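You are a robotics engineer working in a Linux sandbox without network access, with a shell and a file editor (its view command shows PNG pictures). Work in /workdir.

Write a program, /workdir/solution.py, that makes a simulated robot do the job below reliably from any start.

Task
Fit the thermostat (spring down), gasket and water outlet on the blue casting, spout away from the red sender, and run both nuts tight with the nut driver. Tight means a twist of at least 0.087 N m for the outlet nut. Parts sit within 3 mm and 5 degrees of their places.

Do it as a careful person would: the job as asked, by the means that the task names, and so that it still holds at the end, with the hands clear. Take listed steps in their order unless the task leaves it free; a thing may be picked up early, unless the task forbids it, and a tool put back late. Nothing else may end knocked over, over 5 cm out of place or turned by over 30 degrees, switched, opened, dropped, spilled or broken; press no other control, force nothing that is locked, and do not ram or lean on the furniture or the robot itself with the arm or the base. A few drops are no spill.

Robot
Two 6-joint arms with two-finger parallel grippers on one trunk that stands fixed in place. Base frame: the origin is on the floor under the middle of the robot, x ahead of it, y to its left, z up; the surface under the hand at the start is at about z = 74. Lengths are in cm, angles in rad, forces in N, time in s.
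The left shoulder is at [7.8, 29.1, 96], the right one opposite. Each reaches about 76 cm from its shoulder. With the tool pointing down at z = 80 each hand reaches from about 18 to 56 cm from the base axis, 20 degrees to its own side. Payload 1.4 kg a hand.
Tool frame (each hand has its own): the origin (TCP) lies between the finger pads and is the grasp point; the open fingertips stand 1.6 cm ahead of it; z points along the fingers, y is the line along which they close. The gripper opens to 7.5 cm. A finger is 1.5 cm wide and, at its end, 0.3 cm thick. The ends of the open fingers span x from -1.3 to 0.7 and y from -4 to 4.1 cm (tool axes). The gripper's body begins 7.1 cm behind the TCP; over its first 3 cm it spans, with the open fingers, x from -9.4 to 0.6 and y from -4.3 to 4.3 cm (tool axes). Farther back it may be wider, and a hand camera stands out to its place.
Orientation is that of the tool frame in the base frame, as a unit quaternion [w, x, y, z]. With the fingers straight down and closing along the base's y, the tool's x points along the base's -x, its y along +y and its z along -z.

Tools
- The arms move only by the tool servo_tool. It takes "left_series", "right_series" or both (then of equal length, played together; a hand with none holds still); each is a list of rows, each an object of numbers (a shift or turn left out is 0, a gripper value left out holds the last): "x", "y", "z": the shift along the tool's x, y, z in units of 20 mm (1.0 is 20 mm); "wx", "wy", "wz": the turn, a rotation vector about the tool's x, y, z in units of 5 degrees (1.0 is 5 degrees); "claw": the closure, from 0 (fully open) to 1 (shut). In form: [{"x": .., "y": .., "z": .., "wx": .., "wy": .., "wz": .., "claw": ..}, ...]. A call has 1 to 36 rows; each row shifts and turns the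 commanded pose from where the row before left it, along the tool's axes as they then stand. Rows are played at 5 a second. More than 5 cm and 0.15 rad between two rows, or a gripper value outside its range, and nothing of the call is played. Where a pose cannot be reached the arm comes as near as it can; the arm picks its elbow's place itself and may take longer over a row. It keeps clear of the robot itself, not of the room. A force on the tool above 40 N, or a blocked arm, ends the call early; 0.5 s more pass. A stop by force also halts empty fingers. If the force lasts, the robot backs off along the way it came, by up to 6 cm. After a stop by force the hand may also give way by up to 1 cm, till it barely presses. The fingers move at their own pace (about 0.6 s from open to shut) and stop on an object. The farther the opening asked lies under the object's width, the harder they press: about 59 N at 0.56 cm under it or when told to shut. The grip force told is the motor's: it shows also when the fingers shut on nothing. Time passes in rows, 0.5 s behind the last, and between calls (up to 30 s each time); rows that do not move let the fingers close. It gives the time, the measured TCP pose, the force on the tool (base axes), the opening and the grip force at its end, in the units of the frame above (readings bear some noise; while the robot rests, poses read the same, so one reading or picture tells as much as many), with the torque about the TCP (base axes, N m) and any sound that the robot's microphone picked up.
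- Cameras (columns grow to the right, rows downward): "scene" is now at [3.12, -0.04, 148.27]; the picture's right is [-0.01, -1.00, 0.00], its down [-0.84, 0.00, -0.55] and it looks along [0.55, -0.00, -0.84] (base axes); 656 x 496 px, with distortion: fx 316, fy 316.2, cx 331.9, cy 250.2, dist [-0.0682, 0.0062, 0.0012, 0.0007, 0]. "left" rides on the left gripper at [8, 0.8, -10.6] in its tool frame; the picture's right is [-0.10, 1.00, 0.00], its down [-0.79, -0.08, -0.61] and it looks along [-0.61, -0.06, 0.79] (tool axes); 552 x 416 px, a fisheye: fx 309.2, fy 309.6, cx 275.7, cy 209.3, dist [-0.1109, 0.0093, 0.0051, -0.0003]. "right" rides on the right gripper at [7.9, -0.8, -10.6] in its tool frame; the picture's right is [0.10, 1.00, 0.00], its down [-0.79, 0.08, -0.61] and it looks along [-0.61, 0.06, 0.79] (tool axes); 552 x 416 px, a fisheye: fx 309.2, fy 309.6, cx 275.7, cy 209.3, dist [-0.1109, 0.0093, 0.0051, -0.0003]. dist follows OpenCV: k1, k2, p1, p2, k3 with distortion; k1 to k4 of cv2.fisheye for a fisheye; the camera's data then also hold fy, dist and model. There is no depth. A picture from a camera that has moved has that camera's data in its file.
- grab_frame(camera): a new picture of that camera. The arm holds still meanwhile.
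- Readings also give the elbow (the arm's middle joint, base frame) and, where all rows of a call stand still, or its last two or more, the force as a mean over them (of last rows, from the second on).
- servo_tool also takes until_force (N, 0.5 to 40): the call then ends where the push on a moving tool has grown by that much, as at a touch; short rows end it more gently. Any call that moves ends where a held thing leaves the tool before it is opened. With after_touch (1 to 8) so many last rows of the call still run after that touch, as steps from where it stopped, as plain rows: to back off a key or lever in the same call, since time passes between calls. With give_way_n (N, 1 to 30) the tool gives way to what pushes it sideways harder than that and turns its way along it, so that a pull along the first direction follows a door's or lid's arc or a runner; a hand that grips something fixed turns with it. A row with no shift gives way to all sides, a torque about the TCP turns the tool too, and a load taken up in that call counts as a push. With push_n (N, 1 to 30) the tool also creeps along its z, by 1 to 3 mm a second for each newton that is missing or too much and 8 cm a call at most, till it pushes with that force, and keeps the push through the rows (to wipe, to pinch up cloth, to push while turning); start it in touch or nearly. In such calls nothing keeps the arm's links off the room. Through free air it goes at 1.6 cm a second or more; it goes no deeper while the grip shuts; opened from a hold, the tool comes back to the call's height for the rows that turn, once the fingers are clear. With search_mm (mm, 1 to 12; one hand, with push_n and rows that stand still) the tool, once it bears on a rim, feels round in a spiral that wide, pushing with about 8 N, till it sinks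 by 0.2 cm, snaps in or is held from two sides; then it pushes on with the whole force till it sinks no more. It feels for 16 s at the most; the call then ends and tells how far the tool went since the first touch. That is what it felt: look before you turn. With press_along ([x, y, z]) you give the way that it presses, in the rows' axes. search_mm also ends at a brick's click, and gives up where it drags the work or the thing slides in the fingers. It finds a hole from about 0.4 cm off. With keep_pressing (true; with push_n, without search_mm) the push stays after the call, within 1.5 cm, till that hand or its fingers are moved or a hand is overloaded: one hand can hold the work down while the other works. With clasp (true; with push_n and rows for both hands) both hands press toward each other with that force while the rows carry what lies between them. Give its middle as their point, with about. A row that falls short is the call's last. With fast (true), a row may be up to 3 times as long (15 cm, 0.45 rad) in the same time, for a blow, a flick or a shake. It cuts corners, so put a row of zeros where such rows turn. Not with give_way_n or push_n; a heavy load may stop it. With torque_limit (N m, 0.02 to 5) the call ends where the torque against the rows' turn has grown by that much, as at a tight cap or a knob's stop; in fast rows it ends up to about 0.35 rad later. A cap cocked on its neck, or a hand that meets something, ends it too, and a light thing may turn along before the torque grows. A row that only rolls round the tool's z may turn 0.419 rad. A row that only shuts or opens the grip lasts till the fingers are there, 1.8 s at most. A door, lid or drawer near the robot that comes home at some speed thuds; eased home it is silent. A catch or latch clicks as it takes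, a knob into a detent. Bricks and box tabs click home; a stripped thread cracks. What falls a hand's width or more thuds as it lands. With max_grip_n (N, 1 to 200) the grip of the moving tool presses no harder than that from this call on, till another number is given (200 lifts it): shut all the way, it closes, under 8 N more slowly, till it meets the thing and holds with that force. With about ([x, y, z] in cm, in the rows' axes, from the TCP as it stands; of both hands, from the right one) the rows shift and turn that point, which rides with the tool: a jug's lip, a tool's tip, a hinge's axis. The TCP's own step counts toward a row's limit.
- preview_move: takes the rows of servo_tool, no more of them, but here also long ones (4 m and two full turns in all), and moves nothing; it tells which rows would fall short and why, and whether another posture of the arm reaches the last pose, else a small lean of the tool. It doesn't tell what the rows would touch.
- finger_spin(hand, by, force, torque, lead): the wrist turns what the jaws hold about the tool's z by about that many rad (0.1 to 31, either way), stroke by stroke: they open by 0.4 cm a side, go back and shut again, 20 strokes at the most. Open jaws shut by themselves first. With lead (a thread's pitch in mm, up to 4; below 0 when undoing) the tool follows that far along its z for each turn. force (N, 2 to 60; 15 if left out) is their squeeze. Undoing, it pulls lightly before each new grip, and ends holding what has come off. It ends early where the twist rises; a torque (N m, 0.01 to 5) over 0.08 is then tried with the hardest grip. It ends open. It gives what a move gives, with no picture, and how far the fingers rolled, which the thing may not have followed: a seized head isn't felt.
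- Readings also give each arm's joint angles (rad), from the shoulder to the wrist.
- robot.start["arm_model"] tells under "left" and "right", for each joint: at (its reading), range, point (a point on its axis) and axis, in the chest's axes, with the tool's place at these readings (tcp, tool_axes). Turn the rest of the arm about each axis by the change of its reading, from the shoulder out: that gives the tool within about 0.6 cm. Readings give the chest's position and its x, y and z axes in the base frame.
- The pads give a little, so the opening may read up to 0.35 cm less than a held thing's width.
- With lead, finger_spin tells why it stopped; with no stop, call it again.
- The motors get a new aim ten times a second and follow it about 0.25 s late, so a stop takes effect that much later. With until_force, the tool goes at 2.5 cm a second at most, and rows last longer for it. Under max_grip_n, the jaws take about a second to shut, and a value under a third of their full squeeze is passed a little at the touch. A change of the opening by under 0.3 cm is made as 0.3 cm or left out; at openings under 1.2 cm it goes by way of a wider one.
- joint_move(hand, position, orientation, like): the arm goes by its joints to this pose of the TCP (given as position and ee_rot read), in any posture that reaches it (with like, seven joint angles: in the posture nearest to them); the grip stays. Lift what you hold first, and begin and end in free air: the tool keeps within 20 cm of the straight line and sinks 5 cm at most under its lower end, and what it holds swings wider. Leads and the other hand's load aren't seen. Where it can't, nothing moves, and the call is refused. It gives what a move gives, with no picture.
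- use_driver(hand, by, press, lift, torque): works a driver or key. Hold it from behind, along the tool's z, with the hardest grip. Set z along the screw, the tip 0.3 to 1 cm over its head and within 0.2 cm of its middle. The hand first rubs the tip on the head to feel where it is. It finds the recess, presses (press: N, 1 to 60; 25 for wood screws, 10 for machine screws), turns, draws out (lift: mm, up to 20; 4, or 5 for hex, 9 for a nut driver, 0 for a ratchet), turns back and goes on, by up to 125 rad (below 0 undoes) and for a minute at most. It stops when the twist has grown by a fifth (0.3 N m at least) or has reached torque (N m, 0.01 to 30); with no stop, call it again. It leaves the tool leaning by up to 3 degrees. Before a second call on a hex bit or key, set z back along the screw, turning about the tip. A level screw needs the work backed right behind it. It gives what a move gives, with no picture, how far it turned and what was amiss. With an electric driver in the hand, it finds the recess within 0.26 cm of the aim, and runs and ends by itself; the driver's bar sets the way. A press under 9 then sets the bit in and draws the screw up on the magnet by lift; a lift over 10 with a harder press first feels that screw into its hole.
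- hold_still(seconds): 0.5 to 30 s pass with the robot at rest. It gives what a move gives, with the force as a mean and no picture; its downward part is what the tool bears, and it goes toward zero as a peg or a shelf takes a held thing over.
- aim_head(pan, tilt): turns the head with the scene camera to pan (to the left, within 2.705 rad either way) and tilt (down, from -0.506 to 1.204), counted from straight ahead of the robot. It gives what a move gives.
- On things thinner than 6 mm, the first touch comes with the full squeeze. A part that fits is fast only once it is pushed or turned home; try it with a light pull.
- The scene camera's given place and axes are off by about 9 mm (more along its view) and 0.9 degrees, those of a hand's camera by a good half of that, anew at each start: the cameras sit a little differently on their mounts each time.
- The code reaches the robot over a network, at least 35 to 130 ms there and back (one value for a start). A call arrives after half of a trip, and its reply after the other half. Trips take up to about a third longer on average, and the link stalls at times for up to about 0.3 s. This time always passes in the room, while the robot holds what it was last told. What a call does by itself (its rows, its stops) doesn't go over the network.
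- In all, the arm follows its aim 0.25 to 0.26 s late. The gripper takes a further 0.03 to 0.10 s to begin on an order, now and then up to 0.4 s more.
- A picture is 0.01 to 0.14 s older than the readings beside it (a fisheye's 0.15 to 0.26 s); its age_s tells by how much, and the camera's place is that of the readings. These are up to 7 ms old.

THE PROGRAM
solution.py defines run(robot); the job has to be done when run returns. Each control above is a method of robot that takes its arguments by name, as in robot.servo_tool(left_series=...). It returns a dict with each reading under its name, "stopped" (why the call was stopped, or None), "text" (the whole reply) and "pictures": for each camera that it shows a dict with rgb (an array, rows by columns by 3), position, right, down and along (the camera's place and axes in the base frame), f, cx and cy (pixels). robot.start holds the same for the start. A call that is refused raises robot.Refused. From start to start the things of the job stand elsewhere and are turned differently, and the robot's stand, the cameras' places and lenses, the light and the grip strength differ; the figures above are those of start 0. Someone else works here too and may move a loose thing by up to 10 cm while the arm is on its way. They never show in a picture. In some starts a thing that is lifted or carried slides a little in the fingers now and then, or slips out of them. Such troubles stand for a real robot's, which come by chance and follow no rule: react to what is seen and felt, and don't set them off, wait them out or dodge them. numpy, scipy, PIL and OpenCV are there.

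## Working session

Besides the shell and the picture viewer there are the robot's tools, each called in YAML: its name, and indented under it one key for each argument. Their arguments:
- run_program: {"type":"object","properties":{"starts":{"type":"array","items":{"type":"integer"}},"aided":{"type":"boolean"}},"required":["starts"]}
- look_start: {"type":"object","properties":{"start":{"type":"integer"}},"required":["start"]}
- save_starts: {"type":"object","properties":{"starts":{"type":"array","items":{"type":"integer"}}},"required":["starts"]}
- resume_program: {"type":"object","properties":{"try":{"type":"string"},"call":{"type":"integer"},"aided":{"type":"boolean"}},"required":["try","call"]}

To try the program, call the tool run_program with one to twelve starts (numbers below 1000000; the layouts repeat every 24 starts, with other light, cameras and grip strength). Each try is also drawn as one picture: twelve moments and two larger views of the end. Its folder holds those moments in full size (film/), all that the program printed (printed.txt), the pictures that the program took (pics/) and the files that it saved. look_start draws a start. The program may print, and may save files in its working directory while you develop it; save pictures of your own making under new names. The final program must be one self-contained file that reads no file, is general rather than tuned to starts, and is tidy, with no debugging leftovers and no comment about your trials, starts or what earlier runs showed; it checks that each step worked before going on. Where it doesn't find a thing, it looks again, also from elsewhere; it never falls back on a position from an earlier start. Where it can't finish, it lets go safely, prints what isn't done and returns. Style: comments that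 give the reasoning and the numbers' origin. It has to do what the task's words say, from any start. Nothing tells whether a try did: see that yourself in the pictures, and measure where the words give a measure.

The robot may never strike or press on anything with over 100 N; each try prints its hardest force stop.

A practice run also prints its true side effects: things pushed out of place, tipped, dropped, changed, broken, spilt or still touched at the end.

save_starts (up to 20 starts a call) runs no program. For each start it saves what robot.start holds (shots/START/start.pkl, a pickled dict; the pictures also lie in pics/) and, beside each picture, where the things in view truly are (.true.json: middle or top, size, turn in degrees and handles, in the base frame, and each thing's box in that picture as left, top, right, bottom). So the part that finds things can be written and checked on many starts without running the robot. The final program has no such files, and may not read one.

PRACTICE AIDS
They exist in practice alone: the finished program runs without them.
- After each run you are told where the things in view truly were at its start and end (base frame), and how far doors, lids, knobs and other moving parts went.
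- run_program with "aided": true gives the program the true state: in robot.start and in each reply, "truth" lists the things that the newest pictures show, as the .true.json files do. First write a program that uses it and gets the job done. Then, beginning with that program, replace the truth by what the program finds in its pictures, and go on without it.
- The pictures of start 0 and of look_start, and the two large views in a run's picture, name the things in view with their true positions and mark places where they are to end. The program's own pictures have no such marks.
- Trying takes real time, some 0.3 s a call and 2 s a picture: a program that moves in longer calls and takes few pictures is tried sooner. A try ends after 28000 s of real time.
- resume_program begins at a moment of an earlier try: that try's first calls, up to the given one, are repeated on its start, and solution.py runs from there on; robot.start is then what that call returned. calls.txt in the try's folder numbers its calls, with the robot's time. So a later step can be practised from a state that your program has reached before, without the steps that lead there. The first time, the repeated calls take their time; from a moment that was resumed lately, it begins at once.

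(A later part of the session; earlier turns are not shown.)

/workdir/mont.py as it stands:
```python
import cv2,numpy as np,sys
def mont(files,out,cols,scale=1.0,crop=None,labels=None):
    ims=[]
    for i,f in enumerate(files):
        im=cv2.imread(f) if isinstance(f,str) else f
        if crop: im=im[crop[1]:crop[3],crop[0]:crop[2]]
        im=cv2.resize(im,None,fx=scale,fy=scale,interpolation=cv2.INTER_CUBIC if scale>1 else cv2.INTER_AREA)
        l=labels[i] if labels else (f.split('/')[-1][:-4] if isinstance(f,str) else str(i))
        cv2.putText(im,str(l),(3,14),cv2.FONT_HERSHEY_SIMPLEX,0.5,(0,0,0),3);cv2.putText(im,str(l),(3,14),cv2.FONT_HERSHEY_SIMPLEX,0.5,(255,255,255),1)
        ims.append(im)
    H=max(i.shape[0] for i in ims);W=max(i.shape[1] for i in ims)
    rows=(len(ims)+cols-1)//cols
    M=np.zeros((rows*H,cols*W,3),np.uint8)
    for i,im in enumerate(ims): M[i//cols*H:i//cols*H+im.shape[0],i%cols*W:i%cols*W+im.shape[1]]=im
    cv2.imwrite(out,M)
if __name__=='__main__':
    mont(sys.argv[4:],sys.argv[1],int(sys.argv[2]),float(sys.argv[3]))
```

run_program:
  starts: [200,201,202,203,204,205,206,207,208,209,210,211]
  aided: true

```text
start 200: the program ran to its end; ended at 926 s after 389 calls; force stops 0; side effects: none; picture: runs/070_start200/film.png
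truly, at the start (base frame, cm): brass wax thermostat middle [36.3, 25.8, 75.8], turned -45.0 degrees; outlet gasket middle [56.0, 29.0, 76.4], turned -90.0 degrees; water outlet middle [60.5, -11.4, 79.2], turned 87.0 degrees; outlet nut middle [42.3, -16.6, 75.9], turned -29.0 degrees; outlet nut middle [35.6, 15.7, 74.4], turned 137.0 degrees; water jacket casting middle [48.7, 8.0, 79.0], turned -90.0 degrees; stubby nut driver middle [46.0, -22.0, 80.4], turned -90.0 degrees; thermostat parts board middle [54.5, 7.0, 76.2], turned -90.0 degrees
truly, at the end (base frame, cm): outlet gasket middle [49.4, 7.0, 81.1], turned -91.0 degrees; water outlet middle [50.8, 7.0, 84.9], turned -89.0 degrees; outlet nut middle [49.5, 2.4, 82.9], turned -8.0 degrees; outlet nut middle [49.5, 11.6, 82.9], turned 108.0 degrees; stubby nut driver middle [47.4, 10.8, 83.1], turned -59.0 degrees; water jacket casting middle [48.6, 8.0, 79.0], turned -90.0 degrees; thermostat parts board middle [54.5, 7.0, 76.2], turned -90.0 degrees; thermostat leaflet middle [81.0, 7.0, 87.3], turned -90.0 degrees
Trying again, since the nut driver has slid in the fingers.
Trying again, since the test let the driver go.
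Trying again, since the nut driver can't be reached as it lies.
Trying again, since the nut driver can't be reached as it lies.
Trying again, since the nut driver can't be reached as it lies.
Trying again, since the nut driver can't be reached as it lies.
Trying again, since no free way for the left arm.
Trying again, since no free way for the left arm.
Trying again, since no free way for the left arm.
Trying again, since no free way for the left arm.
Trying again, since no free way for the left arm.
Trying again, since no free way for the left arm.
Trying again, since no free way for the left arm.
Trying again, since no free way for the left arm.
Trying again, since no free way for the left arm.
FAILED tightening the left nut Failed(Failed('no free way for the left arm'))

start 201: the program ran to its end; ended at 1823 s after 675 calls; force stops 0; side effects: none; picture: runs/070_start201/film.png
truly, at the start (base frame, cm): brass wax thermostat middle [38.1, 8.2, 75.8], turned -93.0 degrees; outlet gasket middle [56.0, 24.0, 76.4], turned -90.0 degrees; water outlet middle [57.7, -15.4, 79.2], turned 66.0 degrees; outlet nut middle [39.0, -16.4, 74.5], turned 95.0 degrees; outlet nut middle [35.6, -11.1, 74.4], turned -144.0 degrees; stubby nut driver middle [46.0, -27.0, 80.4], turned -90.0 degrees; water jacket casting middle [48.7, 3.0, 79.0], turned -90.0 degrees; thermostat parts board middle [54.5, 2.0, 76.2], turned -90.0 degrees
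truly, at the end (base frame, cm): outlet gasket middle [49.5, 2.0, 81.1], turned -91.0 degrees; water outlet middle [50.7, 2.0, 84.9], turned -90.0 degrees; outlet nut middle [49.5, 6.6, 82.3], turned -133.0 degrees; outlet nut middle [49.4, -2.6, 82.3], turned -144.0 degrees; stubby nut driver middle [46.0, -27.0, 80.4], turned 33.0 degrees
Trying again, since the left arm was stopped: stopped in row 8 (left hand): the held thing left the tool; the commanded pose is now the measured one.
Trying again, since the nut can't be reached as it lies.
Trying again, since the test let the driver go.
Trying again, since the nut driver has slid in the fingers.
Trying again, since the test let the driver go.
Trying again, since the nut driver has slid in the fingers.
DONE

start 202: the program ran to its end; ended at 864 s after 323 calls; force stops 0; side effects: none; picture: runs/070_start202/film.png
truly, at the start (base frame, cm): brass wax thermostat middle [45.0, 31.4, 77.3], turned 119.0 degrees; outlet gasket middle [56.0, 29.0, 76.4], turned -90.0 degrees; water outlet middle [58.2, -11.4, 79.2], turned -118.0 degrees; outlet nut middle [35.8, -9.9, 74.4], turned -171.0 degrees; outlet nut middle [41.2, -5.0, 75.9], turned -2.0 degrees; stubby nut driver middle [46.0, -22.0, 80.4], turned -90.0 degrees; water jacket casting middle [48.7, 8.0, 79.0], turned -90.0 degrees; thermostat parts board middle [54.5, 7.0, 76.2], turned -90.0 degrees
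truly, at the end (base frame, cm): outlet gasket middle [49.5, 7.0, 81.1], turned -90.0 degrees; water outlet middle [50.7, 7.0, 84.9], turned -90.0 degrees; outlet nut middle [49.5, 11.6, 82.3], turned -161.0 degrees; outlet nut middle [49.4, 2.4, 82.9], turned -9.0 degrees; stubby nut driver middle [57.9, 9.9, 77.8], turned -97.0 degrees; water jacket casting middle [48.6, 8.0, 79.0], turned -90.0 degrees; thermostat parts board middle [54.5, 7.0, 76.2], turned -90.0 degrees; thermostat leaflet middle [81.0, 5.3, 87.3], turned -89.0 degrees
Trying again, since the test let the driver go.
Trying again, since no free way for the left arm.
Trying again, since no free way for the left arm.
Trying again, since no free way for the left arm.
Trying again, since no free way for the left arm.
Trying again, since no free way for the left arm.
Trying again, since no free way for the left arm.
Trying again, since no free way for the left arm.
Trying again, since no free way for the left arm.
Trying again, since no free way for the left arm.
Trying again, since no free way for the left arm.
Trying again, since no free way for the left arm.
Trying again, since no free way for the left arm.
Trying again, since no free way for the left arm.
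Trying again, since no free way for the left arm.
FAILED tightening the left nut Failed(Failed('no free way for the left arm'))

start 203: the program ran to its end; ended at 1467 s after 544 calls; force stops 0; side effects: none; picture: runs/070_start203/film.png
truly, at the start (base frame, cm): brass wax thermostat middle [38.1, -18.9, 75.8], turned -176.0 degrees; outlet gasket middle [56.0, 14.0, 76.4], turned -90.0 degrees; water outlet middle [51.0, -26.7, 79.2], turned 153.0 degrees; outlet nut middle [40.4, -35.9, 75.9], turned -81.0 degrees; outlet nut middle [40.7, -28.6, 75.9], turned -26.0 degrees; stubby nut driver middle [46.0, -37.0, 80.4], turned -90.0 degrees; water jacket casting middle [48.6, -7.0, 79.0], turned -90.0 degrees; thermostat parts board middle [54.5, -8.0, 76.2], turned -90.0 degrees
truly, at the end (base frame, cm): outlet gasket middle [49.5, -8.0, 81.1], turned -90.0 degrees; water outlet middle [50.8, -8.0, 84.9], turned -90.0 degrees; outlet nut middle [49.5, -3.4, 82.3], turned -84.0 degrees; outlet nut middle [49.4, -12.6, 82.3], turned -33.0 degrees; stubby nut driver middle [46.0, -37.1, 80.4], turned -157.0 degrees
Trying again, since the test let the driver go.
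Trying again, since the test let the driver go.
DONE

start 204: the program ran to its end; ended at 1710 s after 647 calls; force stops 0; side effects: none; picture: runs/070_start204/film.png
truly, at the start (base frame, cm): brass wax thermostat middle [35.2, 6.4, 75.8], turned -57.0 degrees; outlet gasket middle [56.0, 24.0, 76.4], turned -90.0 degrees; water outlet middle [54.7, -16.5, 79.2], turned 143.0 degrees; outlet nut middle [37.7, -6.9, 74.4], turned 80.0 degrees; outlet nut middle [37.0, -21.2, 74.4], turned -21.0 degrees; stubby nut driver middle [46.0, -27.0, 80.4], turned -90.0 degrees; water jacket casting middle [48.7, 3.0, 79.0], turned -90.0 degrees; thermostat parts board middle [54.5, 2.0, 76.2], turned -90.0 degrees
truly, at the end (base frame, cm): outlet gasket middle [49.5, 2.0, 81.1], turned -90.0 degrees; water outlet middle [50.8, 2.0, 84.9], turned -90.0 degrees; outlet nut middle [49.5, 6.6, 82.3], turned 106.0 degrees; outlet nut middle [49.5, -2.6, 82.3], turned 6.0 degrees; stubby nut driver middle [45.9, -27.0, 80.4], turned -28.0 degrees
Trying again, since the test let the driver go.
Trying again, since the nut driver has slid in the fingers.
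Trying again, since the right arm was stopped: stopped in row 4 (right hand): the held thing left the tool; the commanded pose is now the measured one.
Trying again, since the test let the driver go.
Trying again, since no free way for the right arm.
Trying again, since the nut driver has slid in the fingers.
DONE

start 205: the program ran to its end; ended at 1630 s after 598 calls; force stops 0; side effects: none; picture: runs/070_start205/film.png
truly, at the start (base frame, cm): brass wax thermostat middle [37.0, 17.2, 75.8], turned 142.0 degrees; outlet gasket middle [56.0, 24.0, 76.4], turned -90.0 degrees; water outlet middle [56.4, -18.0, 79.2], turned -90.0 degrees; outlet nut middle [35.7, -16.5, 74.4], turned -121.0 degrees; outlet nut middle [37.5, -6.1, 74.4], turned -31.0 degrees; stubby nut driver middle [46.0, -27.0, 80.4], turned -90.0 degrees; water jacket casting middle [48.7, 3.0, 79.0], turned -90.0 degrees; thermostat parts board middle [54.5, 2.0, 76.2], turned -90.0 degrees
truly, at the end (base frame, cm): outlet gasket middle [49.4, 2.0, 81.1], turned -91.0 degrees; water outlet middle [50.8, 2.0, 84.9], turned -90.0 degrees; outlet nut middle [49.4, -2.6, 82.3], turned -110.0 degrees; outlet nut middle [49.5, 6.6, 82.3], turned -43.0 degrees; stubby nut driver middle [45.9, -27.0, 80.4], turned -24.0 degrees
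Trying again, since a nut does not catch on its stud.
Trying again, since the test let the driver go.
Trying again, since the test let the driver go.
DONE

start 206: the program ran to its end; ended at 786 s after 395 calls; force stops 0; side effects: th driver is still touched; picture: runs/070_start206/film.png
truly, at the start (base frame, cm): brass wax thermostat middle [36.5, 19.9, 75.8], turned -121.0 degrees; outlet gasket middle [56.0, 24.0, 76.4], turned -90.0 degrees; water outlet middle [62.3, -13.1, 79.2], turned 164.0 degrees; outlet nut middle [37.7, 5.5, 74.4], turned 88.0 degrees; outlet nut middle [41.8, -23.9, 75.9], turned 62.0 degrees; stubby nut driver middle [46.0, -27.0, 80.4], turned -90.0 degrees; water jacket casting middle [48.7, 3.0, 79.0], turned -90.0 degrees; thermostat parts board middle [54.5, 2.0, 76.2], turned -90.0 degrees
truly, at the end (base frame, cm): outlet gasket middle [49.6, 2.0, 81.1], turned -90.0 degrees; water outlet middle [50.9, 1.9, 84.9], turned -90.0 degrees; outlet nut middle [49.5, 6.6, 82.9], turned 51.0 degrees; outlet nut middle [49.5, -2.6, 82.9], turned 112.0 degrees; stubby nut driver middle [48.4, 4.9, 87.8], turned -4.0 degrees; water jacket casting middle [48.6, 3.0, 79.0], turned -90.0 degrees; thermostat parts board middle [54.5, 2.0, 76.2], turned -90.0 degrees; thermostat leaflet middle [81.0, 2.0, 87.3], turned -90.0 degrees
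Trying again, since the test let the driver go.
Trying again, since the test let the driver go.
Trying again, since the nut driver has slid in the fingers.
Trying again, since the socket does not go over the nut.
Trying again, since the socket does not go over the nut.
Trying again, since the socket does not go over the nut.
Trying again, since the socket does not go over the nut.
Trying again, since the socket does not go over the nut.
Trying again, since the socket does not go over the nut.
Trying again, since the socket does not go over the nut.
Trying again, since the socket does not go over the nut.
Trying again, since the socket does not go over the nut.
Trying again, since the socket does not go over the nut.
Trying again, since a nut can't be made out on its stud.
Trying again, since a nut can't be made out on its stud.
FAILED tightening the left nut Failed(Failed("a nut can't be made out on its stud"))

start 207: the program ran to its end; ended at 1662 s after 641 calls; force stops 0; side effects: none; picture: runs/070_start207/film.png
truly, at the start (base frame, cm): brass wax thermostat middle [43.3, 31.3, 77.3], turned -140.0 degrees; outlet gasket middle [56.0, 29.0, 76.4], turned -90.0 degrees; water outlet middle [61.0, -10.5, 79.2], turned 116.0 degrees; outlet nut middle [37.7, -17.9, 74.4], turned -141.0 degrees; outlet nut middle [47.6, -16.7, 75.9], turned -54.0 degrees; water jacket casting middle [48.7, 8.0, 79.0], turned -90.0 degrees; thermostat parts board middle [54.5, 7.0, 76.2], turned -90.0 degrees; stubby nut driver middle [46.0, -22.0, 80.4], turned -90.0 degrees
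truly, at the end (base frame, cm): outlet gasket middle [49.6, 7.0, 81.1], turned -91.0 degrees; water outlet middle [50.8, 7.0, 84.9], turned -90.0 degrees; outlet nut middle [49.6, 11.6, 82.3], turned -158.0 degrees; outlet nut middle [49.5, 2.4, 82.3], turned -14.0 degrees; stubby nut driver middle [45.9, -22.0, 80.4], turned -138.0 degrees
Trying again, since the right arm was stopped: stopped in row 21 (right hand): the held thing left the tool; the commanded pose is now the measured one.
Trying again, since the test let the driver go.
Trying again, since the test let the driver go.
DONE

start 208: the program ran to its end; ended at 1428 s after 526 calls; force stops 0; side effects: none; picture: runs/070_start208/film.png
truly, at the start (base frame, cm): brass wax thermostat middle [35.0, 0.3, 75.8], turned -89.0 degrees; outlet gasket middle [56.0, 19.0, 76.4], turned -90.0 degrees; water outlet middle [62.5, -10.4, 79.2], turned -81.0 degrees; outlet nut middle [37.7, -19.1, 74.4], turned -133.0 degrees; outlet nut middle [44.6, -16.0, 75.9], turned 104.0 degrees; stubby nut driver middle [46.0, -32.0, 80.4], turned -90.0 degrees; water jacket casting middle [48.6, -2.0, 79.0], turned -90.0 degrees; thermostat parts board middle [54.5, -3.0, 76.2], turned -90.0 degrees
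truly, at the end (base frame, cm): outlet gasket middle [49.5, -3.1, 81.1], turned -91.0 degrees; water outlet middle [50.8, -3.0, 84.9], turned -90.0 degrees; outlet nut middle [49.5, 1.6, 82.3], turned -131.0 degrees; outlet nut middle [49.5, -7.6, 82.3], turned 37.0 degrees; stubby nut driver middle [46.0, -32.0, 80.4], turned -148.0 degrees
Trying again, since the test let the driver go.
Trying again, since the test let the driver go.
DONE

start 209: the program ran to its end; ended at 1618 s after 605 calls; force stops 0; side effects: none; picture: runs/070_start209/film.png
truly, at the start (base frame, cm): brass wax thermostat middle [46.9, 21.3, 77.3], turned 104.0 degrees; outlet gasket middle [56.0, 19.0, 76.4], turned -90.0 degrees; water outlet middle [57.8, -23.3, 79.2], turned 144.0 degrees; outlet nut middle [36.0, -24.3, 74.4], turned 104.0 degrees; outlet nut middle [38.6, -2.9, 74.4], turned -25.0 degrees; stubby nut driver middle [46.0, -32.0, 80.4], turned -90.0 degrees; water jacket casting middle [48.6, -2.0, 79.0], turned -90.0 degrees; thermostat parts board middle [54.5, -3.0, 76.2], turned -90.0 degrees
truly, at the end (base frame, cm): outlet gasket middle [49.6, -3.1, 81.1], turned -90.0 degrees; water outlet middle [50.9, -3.0, 84.9], turned -90.0 degrees; outlet nut middle [49.5, -7.6, 82.3], turned 95.0 degrees; outlet nut middle [49.5, 1.6, 82.3], turned -14.0 degrees; stubby nut driver middle [46.0, -32.0, 80.4], turned 92.0 degrees
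Trying again, since the test let the driver go.
Trying again, since the test let the driver go.
Trying again, since the right arm was stopped: stopped in row 11 (right hand): the held thing left the tool; the commanded pose is now the measured one.
DONE

start 210: the program ran to its end; ended at 1414 s after 495 calls; force stops 0; side effects: none; picture: runs/070_start210/film.png
truly, at the start (base frame, cm): brass wax thermostat middle [35.9, -10.9, 75.9], turned -135.0 degrees; outlet gasket middle [56.0, 24.0, 76.4], turned -90.0 degrees; water outlet middle [61.8, -0.4, 79.2], turned -72.0 degrees; outlet nut middle [44.0, -17.4, 75.9], turned 82.0 degrees; outlet nut middle [42.7, -21.2, 75.9], turned 94.0 degrees; stubby nut driver middle [46.0, -27.0, 80.4], turned -90.0 degrees; water jacket casting middle [48.7, 3.0, 79.0], turned -90.0 degrees; thermostat parts board middle [54.5, 2.0, 76.2], turned -90.0 degrees
truly, at the end (base frame, cm): outlet gasket middle [49.6, 2.0, 81.1], turned -91.0 degrees; water outlet middle [50.8, 2.0, 84.9], turned -90.0 degrees; outlet nut middle [49.5, 6.6, 82.3], turned 106.0 degrees; outlet nut middle [49.4, -2.6, 82.3], turned 96.0 degrees; stubby nut driver middle [46.0, -27.0, 80.4], turned 153.0 degrees
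Trying again, since the test let the driver go.
Trying again, since the test let the driver go.
DONE

start 211: the program ran to its end; ended at 975 s after 353 calls; force stops 0; side effects: none; picture: runs/070_start211/film.png
truly, at the start (base frame, cm): brass wax thermostat middle [35.1, 11.0, 75.8], turned 113.0 degrees; outlet gasket middle [56.0, 29.0, 76.4], turned -90.0 degrees; water outlet middle [56.5, -15.7, 79.2], turned 40.0 degrees; outlet nut middle [38.4, 22.6, 74.4], turned -70.0 degrees; outlet nut middle [46.2, -16.5, 75.9], turned -25.0 degrees; water jacket casting middle [48.7, 8.0, 79.0], turned -90.0 degrees; stubby nut driver middle [46.0, -22.0, 80.4], turned -90.0 degrees; thermostat parts board middle [54.5, 7.0, 76.2], turned -90.0 degrees
truly, at the end (base frame, cm): outlet gasket middle [49.5, 6.9, 81.1], turned -91.0 degrees; water outlet middle [50.9, 7.0, 84.9], turned -90.0 degrees; outlet nut middle [49.5, 11.5, 82.3], turned -134.0 degrees; outlet nut middle [49.5, 2.3, 82.9], turned 50.0 degrees; stubby nut driver middle [56.8, 11.3, 78.0], turned -104.0 degrees; water jacket casting middle [48.7, 8.0, 79.0], turned -90.0 degrees; thermostat parts board middle [54.5, 7.0, 76.2], turned -90.0 degrees; thermostat leaflet middle [81.0, 7.0, 87.3], turned -90.0 degrees
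Trying again, since the test let the driver go.
Trying again, since no free way for the left arm.
Trying again, since no free way for the left arm.
Trying again, since no free way for the left arm.
Trying again, since no free way for the left arm.
Trying again, since no free way for the left arm.
Trying again, since no free way for the left arm.
Trying again, since no free way for the left arm.
Trying again, since no free way for the left arm.
Trying again, since no free way for the left arm.
Trying again, since no free way for the left arm.
Trying again, since no free way for the left arm.
Trying again, since no free way for the left arm.
Trying again, since no free way for the left arm.
Trying again, since no free way for the left arm.
FAILED tightening the left nut Failed(Failed('no free way for the left arm'))
```

```bash
cd /workdir; for s in 202 211 200; do echo "=== $s"; grep -v "TEXT\|look jump" runs/070_start$s/log.txt | sed -n '/TESTDROP/,$p' | cut -c1-170 | awk '!seen[$0]++' | head -34; done; sed -n 1,128p devtools.py
```

```text
=== 202
TESTDROP at [1.2 4.1 4.1]
  FAIL the test let the driver go
[286]  FIND nut driver
[288]  spot nut driver [ 4.38  3.83 -3.81] y-103 t96.3  true [ 8.4  2.9 -3.2] y-6 t103
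[290]  spot nut driver [ 4.13  3.92 -2.63] y-109 t101.8  true [ 8.4  2.9 -3.2] y-6 t103
[290]  plan nut driver left pen 4.7 lean 44 q [-11.  55. -11. -83. -26.  24.] -> [-28.  53.  -2. -35. -51. -71.] STOP [-16.     2.    -5.36] y165 t90.0
[292]   POOR LOOK left 0.54 338
[292]  spot nut driver [ 3.84  4.14 -2.1 ] y-102 t102.9  true [ 8.4  2.9 -3.2] y-6 t103
[292]  plan nut driver left pen 4.9 lean 41 q [-14.  56. -16. -73. -26.  -6.] -> [-49.  31.  40. -71.  51. 108.] STOP [-16.     2.    -5.36] y-15 t90.0
  FAIL no free way for the left arm
[295]  plan nut driver left pen 4.9 lean 41 q [-14.  56. -16. -73. -26.  -5.] -> [-49.  31.  40. -71.  51. 108.] STOP [-16.     2.    -5.36] y-15 t90.0
[298]  plan nut driver left pen 4.9 lean 41 q [-14.  56. -16. -73. -26.  -5.] -> [-49.  31.  39. -71.  51. 108.] STOP [-16.     2.    -5.36] y-15 t90.0
[301]  plan nut driver left pen 4.9 lean 41 q [-14.  56. -16. -73. -26.  -5.] -> [-49.  31.  39. -71.  51. 108.] STOP [-16.     2.    -5.36] y-15 t90.0
[303]  plan nut driver left pen 4.9 lean 41 q [-14.  56. -16. -73. -26.  -5.] -> [-49.  31.  39. -71.  51. 108.] STOP [-16.     2.    -5.36] y-15 t90.0
[305]  plan nut driver left pen 4.9 lean 41 q [-14.  56. -16. -73. -26.  -5.] -> [-49.  31.  39. -71.  51. 108.] STOP [-16.     2.    -5.36] y-15 t90.0
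[307]  plan nut driver left pen 4.9 lean 41 q [-14.  56. -16. -73. -26.  -5.] -> [-49.  31.  39. -71.  51. 108.] STOP [-16.     2.    -5.36] y-15 t90.0
[309]  plan nut driver left pen 4.9 lean 41 q [-14.  56. -16. -73. -26.  -5.] -> [-49.  31.  39. -71.  51. 108.] STOP [-16.     2.    -5.36] y-15 t90.0
[311]  plan nut driver left pen 4.9 lean 41 q [-14.  56. -16. -73. -26.  -5.] -> [-49.  31.  39. -71.  51. 108.] STOP [-16.     2.    -5.36] y-15 t90.0
[313]  plan nut driver left pen 4.9 lean 41 q [-14.  56. -16. -73. -26.  -5.] -> [-49.  31.  39. -71.  51. 108.] STOP [-16.     2.    -5.36] y-15 t90.0
[315]  plan nut driver left pen 4.9 lean 41 q [-14.  56. -16. -73. -26.  -5.] -> [-49.  31.  39. -71.  51. 108.] STOP [-16.     2.    -5.36] y-15 t90.0
[317]  plan nut driver left pen 4.9 lean 41 q [-14.  56. -16. -73. -26.  -5.] -> [-49.  31.  39. -71.  51. 108.] STOP [-16.     2.    -5.36] y-15 t90.0
[319]  plan nut driver left pen 4.9 lean 41 q [-14.  56. -16. -73. -26.  -5.] -> [-49.  31.  39. -71.  51. 108.] STOP [-16.     2.    -5.36] y-15 t90.0
[321]  plan nut driver left pen 4.9 lean 41 q [-14.  56. -16. -73. -26.  -5.] -> [-49.  31.  39. -71.  51. 108.] STOP [-16.     2.    -5.36] y-15 t90.0
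[323]  plan nut driver left pen 4.9 lean 41 q [-14.  56. -16. -73. -26.  -5.] -> [-49.  31.  39. -71.  51. 108.] STOP [-16.     2.    -5.36] y-15 t90.0
Traceback (most recent call last):
  File "solution.py", line 2038, in attempt
    return step()
  File "solution.py", line 2053, in <lambda>
    ('tightening the left nut', lambda: self.tighten(self.nuts[0])),
                                        ~~~~~~~~~~~~^^^^^^^^^^^^^^
  File "solution.py", line 1980, in tighten
    hand, start = self.take_driver(nut)
                  ~~~~~~~~~~~~~~~~^^^^^
  File "solution.py", line 1864, in take_driver
=== 211
TESTDROP at [1.1 4.2 3.6]
  FAIL the test let the driver go
[304]  FIND nut driver
[306]  spot nut driver [ 2.5   4.03 -3.85] y-91 t93.2  true [ 7.3  4.3 -3. ] y-13 t105
[308]  spot nut driver [ 2.41  4.2  -3.87] y-92 t91.5  true [ 7.3  4.3 -3. ] y-13 t105
[308]  plan nut driver left pen 4.8 lean 37 q [-14.  57. -19. -69. -17.   0.] -> [-37.  51.  -6. -29. -35. -91.] STOP [-16.     2.    -5.36] y165 t90.0
[310]  spot nut driver None  true [ 7.3  4.3 -3. ] y-13 t105
[310]  FIND nut driver
[312]  spot nut driver [ 2.25  4.41 -3.88] y-93 t90.6  true [ 7.3  4.3 -3. ] y-13 t105
[314]  spot nut driver [ 2.22  3.4  -3.88] y-86 t90.4  true [ 7.3  4.3 -3. ] y-13 t105
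[314]  plan nut driver left pen 4.5 lean 41 q [-12.  54.  -8. -82. -15.  31.] -> [-35.  58. -16. -22. -38. -67.] STOP [-16.     2.    -5.36] y165 t90.0
[316]  spot nut driver None  true [ 7.3  4.3 -3. ] y-13 t105
[316]  FIND nut driver
[318]  spot nut driver [ 3.07  4.22 -3.79] y-92 t95.8  true [ 7.3  4.3 -3. ] y-13 t105
[320]  spot nut driver [ 2.63  2.91 -3.88] y-85 t92.6  true [ 7.3  4.3 -3. ] y-13 t105
[320]  plan nut driver left pen 5.3 lean 27 q [-11.  67. -38. -46. -19.  47.] -> [-39.  60. -22. -19. -22. -43.] STOP [-16.     2.    -5.36] y165 t90.0
[322]  spot nut driver [ 3.15  5.65 -3.94] y-104 t92.1  true [ 7.3  4.3 -3. ] y-13 t105
[322]  plan nut driver left pen 4.9 lean 37 q [-13.  60. -24. -61. -24. -11.] -> [-35.  50.  -4. -28. -35. -93.] STOP [-16.     2.    -5.36] y165 t90.0
  FAIL no free way for the left arm
[325]  plan nut driver left pen 4.9 lean 37 q [-13.  60. -24. -62. -24. -11.] -> [-35.  50.  -4. -28. -35. -93.] STOP [-16.     2.    -5.36] y165 t90.0
[328]  plan nut driver left pen 4.9 lean 37 q [-13.  60. -24. -62. -24. -11.] -> [-35.  50.  -4. -28. -35. -93.] STOP [-16.     2.    -5.36] y165 t90.0
[330]  plan nut driver left pen 4.9 lean 37 q [-13.  60. -24. -62. -24. -11.] -> [-35.  50.  -4. -28. -35. -93.] STOP [-16.     2.    -5.36] y165 t90.0
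[333]  plan nut driver left pen 4.9 lean 37 q [-13.  60. -24. -62. -24. -11.] -> [-35.  50.  -4. -28. -35. -93.] STOP [-16.     2.    -5.36] y165 t90.0
[335]  plan nut driver left pen 4.9 lean 37 q [-13.  60. -24. -62. -24. -11.] -> [-35.  50.  -4. -28. -35. -93.] STOP [-16.     2.    -5.36] y165 t90.0
[337]  plan nut driver left pen 4.9 lean 37 q [-13.  60. -24. -62. -24. -11.] -> [-35.  50.  -4. -28. -35. -93.] STOP [-16.     2.    -5.36] y165 t90.0
[339]  plan nut driver left pen 4.9 lean 37 q [-13.  60. -24. -62. -24. -11.] -> [-35.  50.  -4. -28. -35. -93.] STOP [-16.     2.    -5.36] y165 t90.0
[341]  plan nut driver left pen 4.9 lean 37 q [-13.  60. -24. -62. -24. -11.] -> [-35.  50.  -4. -28. -35. -93.] STOP [-16.     2.    -5.36] y165 t90.0
[343]  plan nut driver left pen 4.9 lean 37 q [-13.  60. -24. -62. -24. -11.] -> [-35.  50.  -4. -28. -35. -93.] STOP [-16.     2.    -5.36] y165 t90.0
[345]  plan nut driver left pen 4.9 lean 37 q [-13.  60. -24. -62. -24. -11.] -> [-35.  50.  -4. -28. -35. -93.] STOP [-16.     2.    -5.36] y165 t90.0
[347]  plan nut driver left pen 4.9 lean 37 q [-13.  60. -24. -62. -24. -11.] -> [-35.  50.  -4. -28. -35. -93.] STOP [-16.     2.    -5.36] y165 t90.0
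[349]  plan nut driver left pen 4.9 lean 37 q [-13.  60. -24. -62. -24. -11.] -> [-35.  50.  -4. -28. -35. -93.] STOP [-16.     2.    -5.36] y165 t90.0
[351]  plan nut driver left pen 4.9 lean 37 q [-13.  60. -24. -62. -24. -11.] -> [-35.  50.  -4. -28. -35. -93.] STOP [-16.     2.    -5.36] y165 t90.0
[353]  plan nut driver left pen 4.9 lean 37 q [-13.  60. -24. -62. -24. -11.] -> [-35.  50.  -4. -28. -35. -93.] STOP [-16.     2.    -5.36] y165 t90.0
Traceback (most recent call last):
=== 200
TESTDROP at [-4.3  4.5  4.3]
  FAIL the test let the driver go
[215]  FIND nut driver
[217]  spot nut driver None  true [-2.1  3.8  2.1] y31 t26
[219]  spot nut driver None  true [-2.1  3.8  2.1] y31 t26
[221]  spot nut driver [6.49 1.73 2.7 ] y82 t91.0  true [-2.1  3.8  2.1] y31 t26
[223]  spot nut driver [-6.86  5.72  2.56] y-113 t90.8  true [-2.1  3.8  2.1] y31 t26
[223]  plan nut driver left pen 4.9 lean 27 q [-29.  28.  11. -70.   4. -15.] -> [-41.  24.  39. -83. -25. -80.] STOP [-16.     2.    -5.36] y165 t90.0
[225]  spot nut driver [17.45 -9.74 -4.08] y54 t89.2  true [-2.1  3.8  2.1] y31 t26
[225]  plan nut driver right pen 5.7 lean 37 q [ 26.  69. -42. -53.  30.  89.] -> [ 65.  53.  -7. -70. -28.  -3.] STOP [-16.    -4.    -5.36] y-15 t90.0
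[228]  spot nut driver None  true [-2.1  3.8  2.1] y31 t26
[228]  FIND nut driver
[230]  spot nut driver [-0.92 16.29 -3.87] y-24 t89.7  true [-2.1  3.8  2.1] y31 t26
[233]  spot nut driver None  true [-2.1  3.8  2.1] y31 t26
[233]  plan nut driver left pen 2.0 lean 20 q [ 10.  66. -35. -22. -18.  59.] -> [ -54.   50.   -1. -123.    3.    7.] goal
[235]  spot nut driver None  true [-2.1  3.8  2.1] y31 t26
[235]  FIND nut driver
[237]  spot nut driver None  true [-2.1  3.8  2.1] y31 t26
[239]  spot nut driver None  true [-2.1  3.8  2.1] y31 t26
[241]  spot nut driver None  true [-2.1  3.8  2.1] y31 t26
[243]  spot nut driver None  true [-2.1  3.8  2.1] y31 t26
[245]  spot nut driver None  true [-2.1  3.8  2.1] y31 t26
[247]  spot nut driver [-2.28  3.99 -2.6 ] y12 t0.7  true [-2.1  3.8  2.1] y31 t26
[249]  spot nut driver [-2.2   3.73 -2.6 ] y-8 t0.0  true [-2.1  3.8  2.1] y31 t26
[249]  plan nut driver left pen 0.0 lean 60 q [ -12.   24.   32. -105.  -47.  -30.] -> [ -54.   53.  -16. -101.    2.    8.] goal
[251]  spot nut driver None  true [-2.1  3.8  2.1] y31 t26
[251]  FIND nut driver
[253]  spot nut driver None  true [-2.1  3.8  2.1] y31 t26
[255]  spot nut driver [-2.14  3.81 -2.99] y-9 t0.3  true [-2.1  3.8  2.1] y31 t26
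[257]  spot nut driver None  true [-2.1  3.8  2.1] y31 t26
[257]  plan nut driver left pen 0.0 lean 60 q [ -12.   25.   31. -104.  -48.  -32.] -> [ -54.   53.  -16. -101.    2.    8.] goal
[259]  spot nut driver None  true [-2.1  3.8  2.1] y31 t26
[259]  FIND nut driver
[261]  spot nut driver None  true [-2.1  3.8  2.1] y31 t26


# ---------------------------------------------------------------- DEV
import pickle, os, time
np.set_printoptions(precision=2, suppress=True, linewidth=170)
class Spy:
    def __init__(s, robot): s._r = robot; s.calls = 0; s.start = robot.start; s.truth = robot.start.get('truth'); s.Refused = robot.Refused; s.t = 0; s.tq = None
    def __getattr__(s, n):
        if n.startswith('_'): raise AttributeError(n)
        f = getattr(s._r, n)
        def g(**k):
            r = f(**k); s.calls += 1
            if 'pictures' in r and r['pictures'] and r.get('truth'): s.truth = r['truth']
            s.t = r.get('time_s', s.t)
            if s.tq is not None and n == 'servo_tool': s.tq.append(r)
            if r.get('stopped'): log(f'[{s.calls}] STOPPED', r['stopped'])
            tail = r.get('text', '').split('head pan, tilt')[-1].split(']', 1)[-1].strip() if 'head pan, tilt' in r.get('text', '') else ''
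            if n == 'servo_tool' and tail and 'mean' not in tail: log(f'[{s.calls}] TEXT', tail[:200])
            return r
        return g
class _P(pickle.Pickler):
    def persistent_id(s, o): return 'robot' if isinstance(o, Spy) else None
    def reducer_override(s, o):
        if isinstance(o, type) and o.__name__ in _MINE: return (eval, ('__import__("builtins")._cls["%s"]' % o.__name__,))
        return NotImplemented
_MINE = ('Hand', 'Bench', 'Thing', 'Shape', 'Estimate', 'Linkage', 'View', 'Fit', 'Job', 'Handling')
import builtins
builtins._cls = globals()
def dump(o, name):
    for h in getattr(o[0], 'hands', []): h.lens.rgb = np.broadcast_to(np.uint8(0), h.lens.rgb.shape)
    with open(name, 'wb') as f: _P(f).dump(o)
def undump(name, robot=None):
    class U(pickle.Unpickler):
        def persistent_load(s, p): return robot
    return U(open(name, 'rb')).load()
def checkpoint(b, name):
    dump((b, b.robot.calls, getattr(b.robot, 'origin', None)), f'ck_{name}.pkl')
def resume(robot, path):
    b, robot.calls, robot.origin = undump(path, robot)
    for t, n in zip(b.things, make_things()):
        n.pose, n.fitted, n.tight = t.pose, t.fitted, t.tight; n.turned = getattr(t, 'turned', False); n.last = getattr(t, 'last', n.last); t.__dict__.update(n.__dict__)
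    for h in b.hands:
        for k, v in dict(taken=h.pose, width=h.opening, puzzled=0).items(): h.__dict__.setdefault(k, v)
    return b
def true(robot, name):
    return [(np.array(t['centre']) - robot.origin, t['yaw'], t['tilt']) for t in robot.truth if t['name'].endswith(name)]
def overlay(robot, v, items, name, centre=None, r=70):
    sc = 2 if centre is None else max(2, int(300 / r))
    im = cv2.resize((255 * (v.rgb[..., ::-1] / 255.) ** .75).astype(np.uint8), None, fx=sc, fy=sc, interpolation=cv2.INTER_CUBIC)
    for shape, t, others in items:
        e = v.edges_of(shape, t, others)
        if not len(e): continue
        uv, n = v.normals(e, t); o, s = v.steps(uv, n, e[:, 16], 2); ok = (s * np.exp(-.5 * (o / .7) ** 2)).max(1) > 0.2
        for u, k in zip(uv, ok): cv2.circle(im, tuple(int(a) for a in ((u + .5) * sc - .5) * 8), int(8 * max(.6, sc / 5)), (0, 255, 0) if k else (0, 0, 255), -1, cv2.LINE_AA, 3)
    if centre is not None:
        c = (v.pixels(centre) * sc).astype(int); r = int(r * sc); im = cv2.copyMakeBorder(im, r, r, r, r, 0); c = np.clip(c, 0, np.array(im.shape[1::-1]) - 2 * r); im = im[c[1]:c[1] + 2 * r, c[0]:c[0] + 2 * r]
    cv2.imwrite(f'o_{robot.calls:03d}_{name}.png', im[::-1, ::-1] if v.fisheye else im)
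def log(*a):
    with open('log.txt', 'a') as f: print(*a, file=f)
def truth_of(robot, t):
    if not robot.truth or getattr(robot, 'origin', None) is None: return ''
    n = {'thermostat': 'wax thermostat', 'outlet': 'water outlet', 'nut': 'outlet nut', 'nut driver': 'driver'}.get(t.name, t.name)
    c = true(robot, n)
    if not c: return ' true ?'
    if t.pose is not None: c = [min(c, key=lambda k: np.linalg.norm(k[0] - t.pose[:3, 3]))]
    return ' true ' + ' '.join('%s y%d t%d' % (k[0].round(1), wrap((k[1] + 90) * DEG) / DEG, k[2]) for k in c)
def ps(p): return 'None' if p is None else '%s y%.0f t%.1f' % (p[:3, 3], yaw_of(p) / DEG, tilt_of(p) / DEG)
_last = {}
def hook(cls, name, after=None, before=None):
    f = getattr(cls, name)
    def g(self, *a, **k):
        if before: before(self, *a, **k)
        t0 = time.process_time(); r = f(self, *a, **k); _last['cpu_' + name] = _last.get('cpu_' + name, 0) + time.process_time() - t0
        if after: after(self, r, *a, **k)
        return r
    setattr(cls, name, g)
def instrument():
    global locate
    loc = locate
    def locate(*a, **k):
        f = loc(*a, **k); _last['fits'] = _last.get('fits', []) + [f]; return f
    def L(s, *a): log('[%d]' % s.robot.calls, *a)
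    def looked(s, v, h):
        _last['view'] = v; _last['fits'] = []
        g = [t for t in s.robot.truth or [] if 'parts board' in t['name']]
        if not v.fit or v.fit.share < .6: L(s, '  POOR LOOK', h.side, v.fit and '%.2f %d' % (v.fit.share, v.fit.count))
        elif np.linalg.norm(h.pose[:3, 3] - _last['p'][:3, 3]) > .25: L(s, '  look jump', h.side, h.pose[:3, 3] - _last['p'][:3, 3], '%.2f' % v.fit.share)
    hook(Bench, 'look', looked, lambda s, h: _last.update(p=h.pose))
    def pic(s, t, tag):
        if t.pose is not None: overlay(s.robot, _last['view'], [(t.shape, t.pose, s.all_but(t))], tag + '_' + t.name.replace(' ', ''), t.pose[:3, 3], 40 if t.name == 'nut' else 140)
    def spotted(s, r, t, vs):
        L(s, ' spot', t.name, ps(t.pose), truth_of(s.robot, t))
        if len(vs) == 1: pic(s, t, 'spot')
    hook(Bench, 'spot', spotted)
    hook(Bench, 'find', None, lambda s, t: L(s, ' FIND', t.name))
    def planned(s, r, t, *a, **k):
        h, g, p, fin = r; T = t.pose @ g; i = abs(t.grasps - g).sum((1, 2)).argmin()
        L(s, ' plan', t.name, h.side, 'pen %.1f lean %.0f' % (t.penalty[i], np.arccos(-T[2, 2]) / DEG), 'q', (h.estimate.angles(T) / DEG).round(), '->', (h.estimate.angles(p @ g) / DEG).round(), 'goal' if fin else 'STOP ' + ps(p))
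    hook(Handling, 'plan', planned)
    hook(Handling, 'pick', lambda s, r, h, t, g: L(s, ' pick', t.name, r, h.opening))
    def seen(s, r, h, *a):
        s.loose(); L(s, '  held', ps(r), 'm', *['%.2f' % m for m in [f.merit for f in _last['fits'][:2]] + sorted(f.merit for f in _last['fits'][2:])[-1:]], 'dg', (inv(_last['g']) @ h.grip)[:3, 3], 'F', h.force, truth_of(s.robot, h.held)); pic(s, h.held, 'held')
    sh = Handling.see_held
    def see_held(s, h, *a):
        _last.update(g=h.grip)
        try: return sh(s, h, *a)
        finally:
            if h.held: seen(s, h.load, h)
    Handling.see_held = see_held
    hook(Handling, 'rub', lambda s, r, h, p, rad, f: L(s, ' rubbed', rad, f, ps(h.load)))
    hook(Handling, 'lift', lambda s, r, h, z: h.held is s.driver and L(s, ' lifted', ps(h.load), 'F', h.force))
    hook(Job, 'see_nut', lambda s, r, h, n, st: (L(s, ' see_nut', ps(n.pose), truth_of(s.robot, n)), pic(s, n, 'see')))
    hook(Job, 'hook_in', lambda s, r, *a: L(s, ' hook_in', r))
    c = Job.check
    def check(s, h, t):
        try: c(s, h, t)
        finally: f = (_last['fits'] or [Fit(np.eye(4), 0, 0, 0, 0, 0)])[-1]; L(s, ' check', t.name, ps(f.pose), 'm %.2f' % f.merit, truth_of(s.robot, t)); pic(s, t, 'check')
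    Job.check = check
    d = Job.drive
    def drive(s, h, end):
        s.robot.tq = []
        try: d(s, h, end)
        finally: L(s, ' drive', len(s.robot.tq), np.array([r[h.side + '_torque'][2] for r in s.robot.tq])[np.r_[0:4, -8:0] if len(s.robot.tq) > 8 else slice(None)], 'open', *np.percentile([r[h.side + '_opening'] for r in s.robot.tq], [0, 50, 100])); s.robot.tq = None
    Job.drive = drive
    def failed(s, *a): Exception.__init__(s, *a); log('  FAIL', *a)
    Failed.__init__ = failed
    hook(Bench, 'travel'); hook(Bench, 'costs')
import sys, traceback
```

```bash
cd /workdir; grep -v "TEXT\|look jump" runs/070_start206/log.txt | sed -n '/TESTDROP/,$p' | cut -c1-170 | head -70; python - <<'EOF'
import cv2,glob,os
from mont import mont
ims=[];lab=[]
for s in (200,202,211,206):
    R=f'runs/070_start{s}'
    files=[f for f in sorted(glob.glob(R+'/pics/*.png'),key=lambda s:int(os.path.basename(s).split('_')[0]))]
    for f in files[-3:]: ims.append(cv2.imread(f)[::-1,::-1][60:416,60:500].copy()); lab.append(f'{s} '+os.path.basename(f))
mont(ims,'m.png',3,1.0,labels=lab)
EOF
```

```text
TESTDROP at [ -3.4 -28.7   4.2]
  FAIL the test let the driver go
[221]  FIND nut driver
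[223]  spot nut driver [ -9.19 -30.69  -5.41] y171 t91.2  true [-10.2 -35.4  -5.1] y-102 t97
[225]  spot nut driver [ -9.22 -30.65  -5.34] y171 t90.3  true [-10.2 -35.4  -5.1] y-102 t97
[225]  plan nut driver right pen 2.0 lean 30 q [-29.  45.  18. -52.  28. -69.] -> [   6.   12.   59. -130.   -6.   -4.] goal
[227]  spot nut driver [ -9.46 -30.57  -5.28] y164 t90.2  true [-10.2 -35.4  -5.1] y-102 t97
[227]  plan nut driver right pen 2.0 lean 31 q [-28.  48.  11. -42.  26. -70.] -> [   6.   12.   59. -130.   -6.   -4.] goal
[235]  lifted [ -9.55 -30.52  -0.84] y165 t90.3 F [ 0.8  0.5 -3.2]
[236]   held [ -9.52 -30.56  -0.28] y167 t94.9 m 0.78 0.79 dg [ 0.07 -0.54  0.14] F [ 0.8  0.5 -3.2]  true [-10.2 -35.4  -0.7] y-102 t97
[236]  pick nut driver True 3.08
[236]  hook_in False
[238]   held [ -4.44 -28.92   0.21] y-90 t14.4 m 0.78 0.79 dg [ 0.   -0.13 -0.  ] F [ 0.1 -0.5  1.8]  true [ -3.3 -29.    5. ] y33 t15
[240]   held [ -4.06 -28.93  -1.61] y-90 t12.3 m 0.73 0.74 0.74 dg [ 0.   -0.03  0.  ] F [0.7 0.1 2.8]  true [ -3.1 -29.    3.2] y33 t12
TESTDROP at [ -3.5 -29.1  -2.8]
  FAIL the test let the driver go
[251]  lifted [ -3.38 -29.22   0.15] y-93 t10.1 F [-0.2 -0.1 -4.3]
[253]  see_nut [0.   4.6  1.91] y23 t0.0  true [0.  4.6 1.9] y140 t0
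[253]  hook_in False
[255]  see_nut [0.   4.6  1.85] y27 t0.0  true [0.  4.6 1.9] y140 t0
[257]   POOR LOOK right 0.54 222
  FAIL the nut driver has slid in the fingers
[257]   held [-1.01  2.7   1.54] y-33 t10.6 m 0.21 0.26 0.54 dg [-0.1  -2.92 -1.81] F [-2.  -1.4  5.7]  true [-1.1  2.7  5.8] y111 t11
[261]  lifted [-0.12  3.32  4.8 ] y-35 t15.2 F [ 0.1  0.5 -3.4]
[263]  see_nut [0.   4.6  1.92] y22 t0.0  true [0.  4.6 1.9] y140 t0
[263]  hook_in False
[265]  see_nut [0.  4.6 1.9] y21 t0.0  true [0.  4.6 1.9] y140 t0
[265]  hook_in False
[267]  see_nut [0.   4.6  1.91] y25 t0.0  true [0.  4.6 1.9] y140 t0
[267]  hook_in False
[269]  see_nut [0.   4.6  1.89] y18 t0.0  true [0.  4.6 1.9] y140 t0
[269]  hook_in False
[271]  see_nut [0.   4.6  1.93] y23 t0.0  true [0.  4.6 1.9] y140 t0
[271]  hook_in False
  FAIL the socket does not go over the nut
[275]  see_nut [0.   4.6  1.85] y23 t0.0  true [0.  4.6 1.9] y140 t0
[275]  hook_in False
[277]  see_nut [0.   4.6  1.91] y22 t0.0  true [0.  4.6 1.9] y140 t0
[277]  hook_in False
[279]  see_nut [0.   4.6  1.89] y17 t0.0  true [0.  4.6 1.9] y140 t0
[279]  hook_in False
[281]  see_nut [0.   4.6  1.91] y29 t0.0  true [0.  4.6 1.9] y140 t0
[281]  hook_in False
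[283]  see_nut [0.   4.6  1.84] y22 t0.0  true [0.  4.6 1.9] y140 t0
[283]  hook_in False
  FAIL the socket does not go over the nut
[287]  see_nut [0.   4.6  1.92] y21 t0.0  true [0.  4.6 1.9] y140 t0
[287]  hook_in False
[289]  see_nut [0.   4.6  1.84] y22 t0.0  true [0.  4.6 1.9] y140 t0
[289]  hook_in False
[291]  see_nut [0.   4.6  1.93] y23 t0.0  true [0.  4.6 1.9] y140 t0
[291]  hook_in False
[293]  see_nut [0.  4.6 1.9] y18 t0.0  true [0.  4.6 1.9] y140 t0
[293]  hook_in False
[295]  see_nut [0.   4.6  1.93] y20 t0.0  true [0.  4.6 1.9] y140 t0
[295]  hook_in False
  FAIL the socket does not go over the nut
[299]  see_nut [0.  4.6 1.9] y20 t0.0  true [0.  4.6 1.9] y140 t0
[299]  hook_in False
[301]  see_nut [0.   4.6  1.84] y22 t0.0  true [0.  4.6 1.9] y140 t0
[301]  hook_in False
[303]  see_nut [0.  4.6 1.9] y23 t0.0  true [0.  4.6 1.9] y140 t0
[303]  hook_in False
[305]  see_nut [0.   4.6  1.92] y19 t0.0  true [0.  4.6 1.9] y140 t0
[305]  hook_in False
[307]  see_nut [0.  4.6 1.9] y18 t0.0  true [0.  4.6 1.9] y140 t0
[307]  hook_in False
  FAIL the socket does not go over the nut
[311]  see_nut [0.   4.6  1.91] y19 t0.0  true [0.  4.6 1.9] y140 t0
[311]  hook_in False
```

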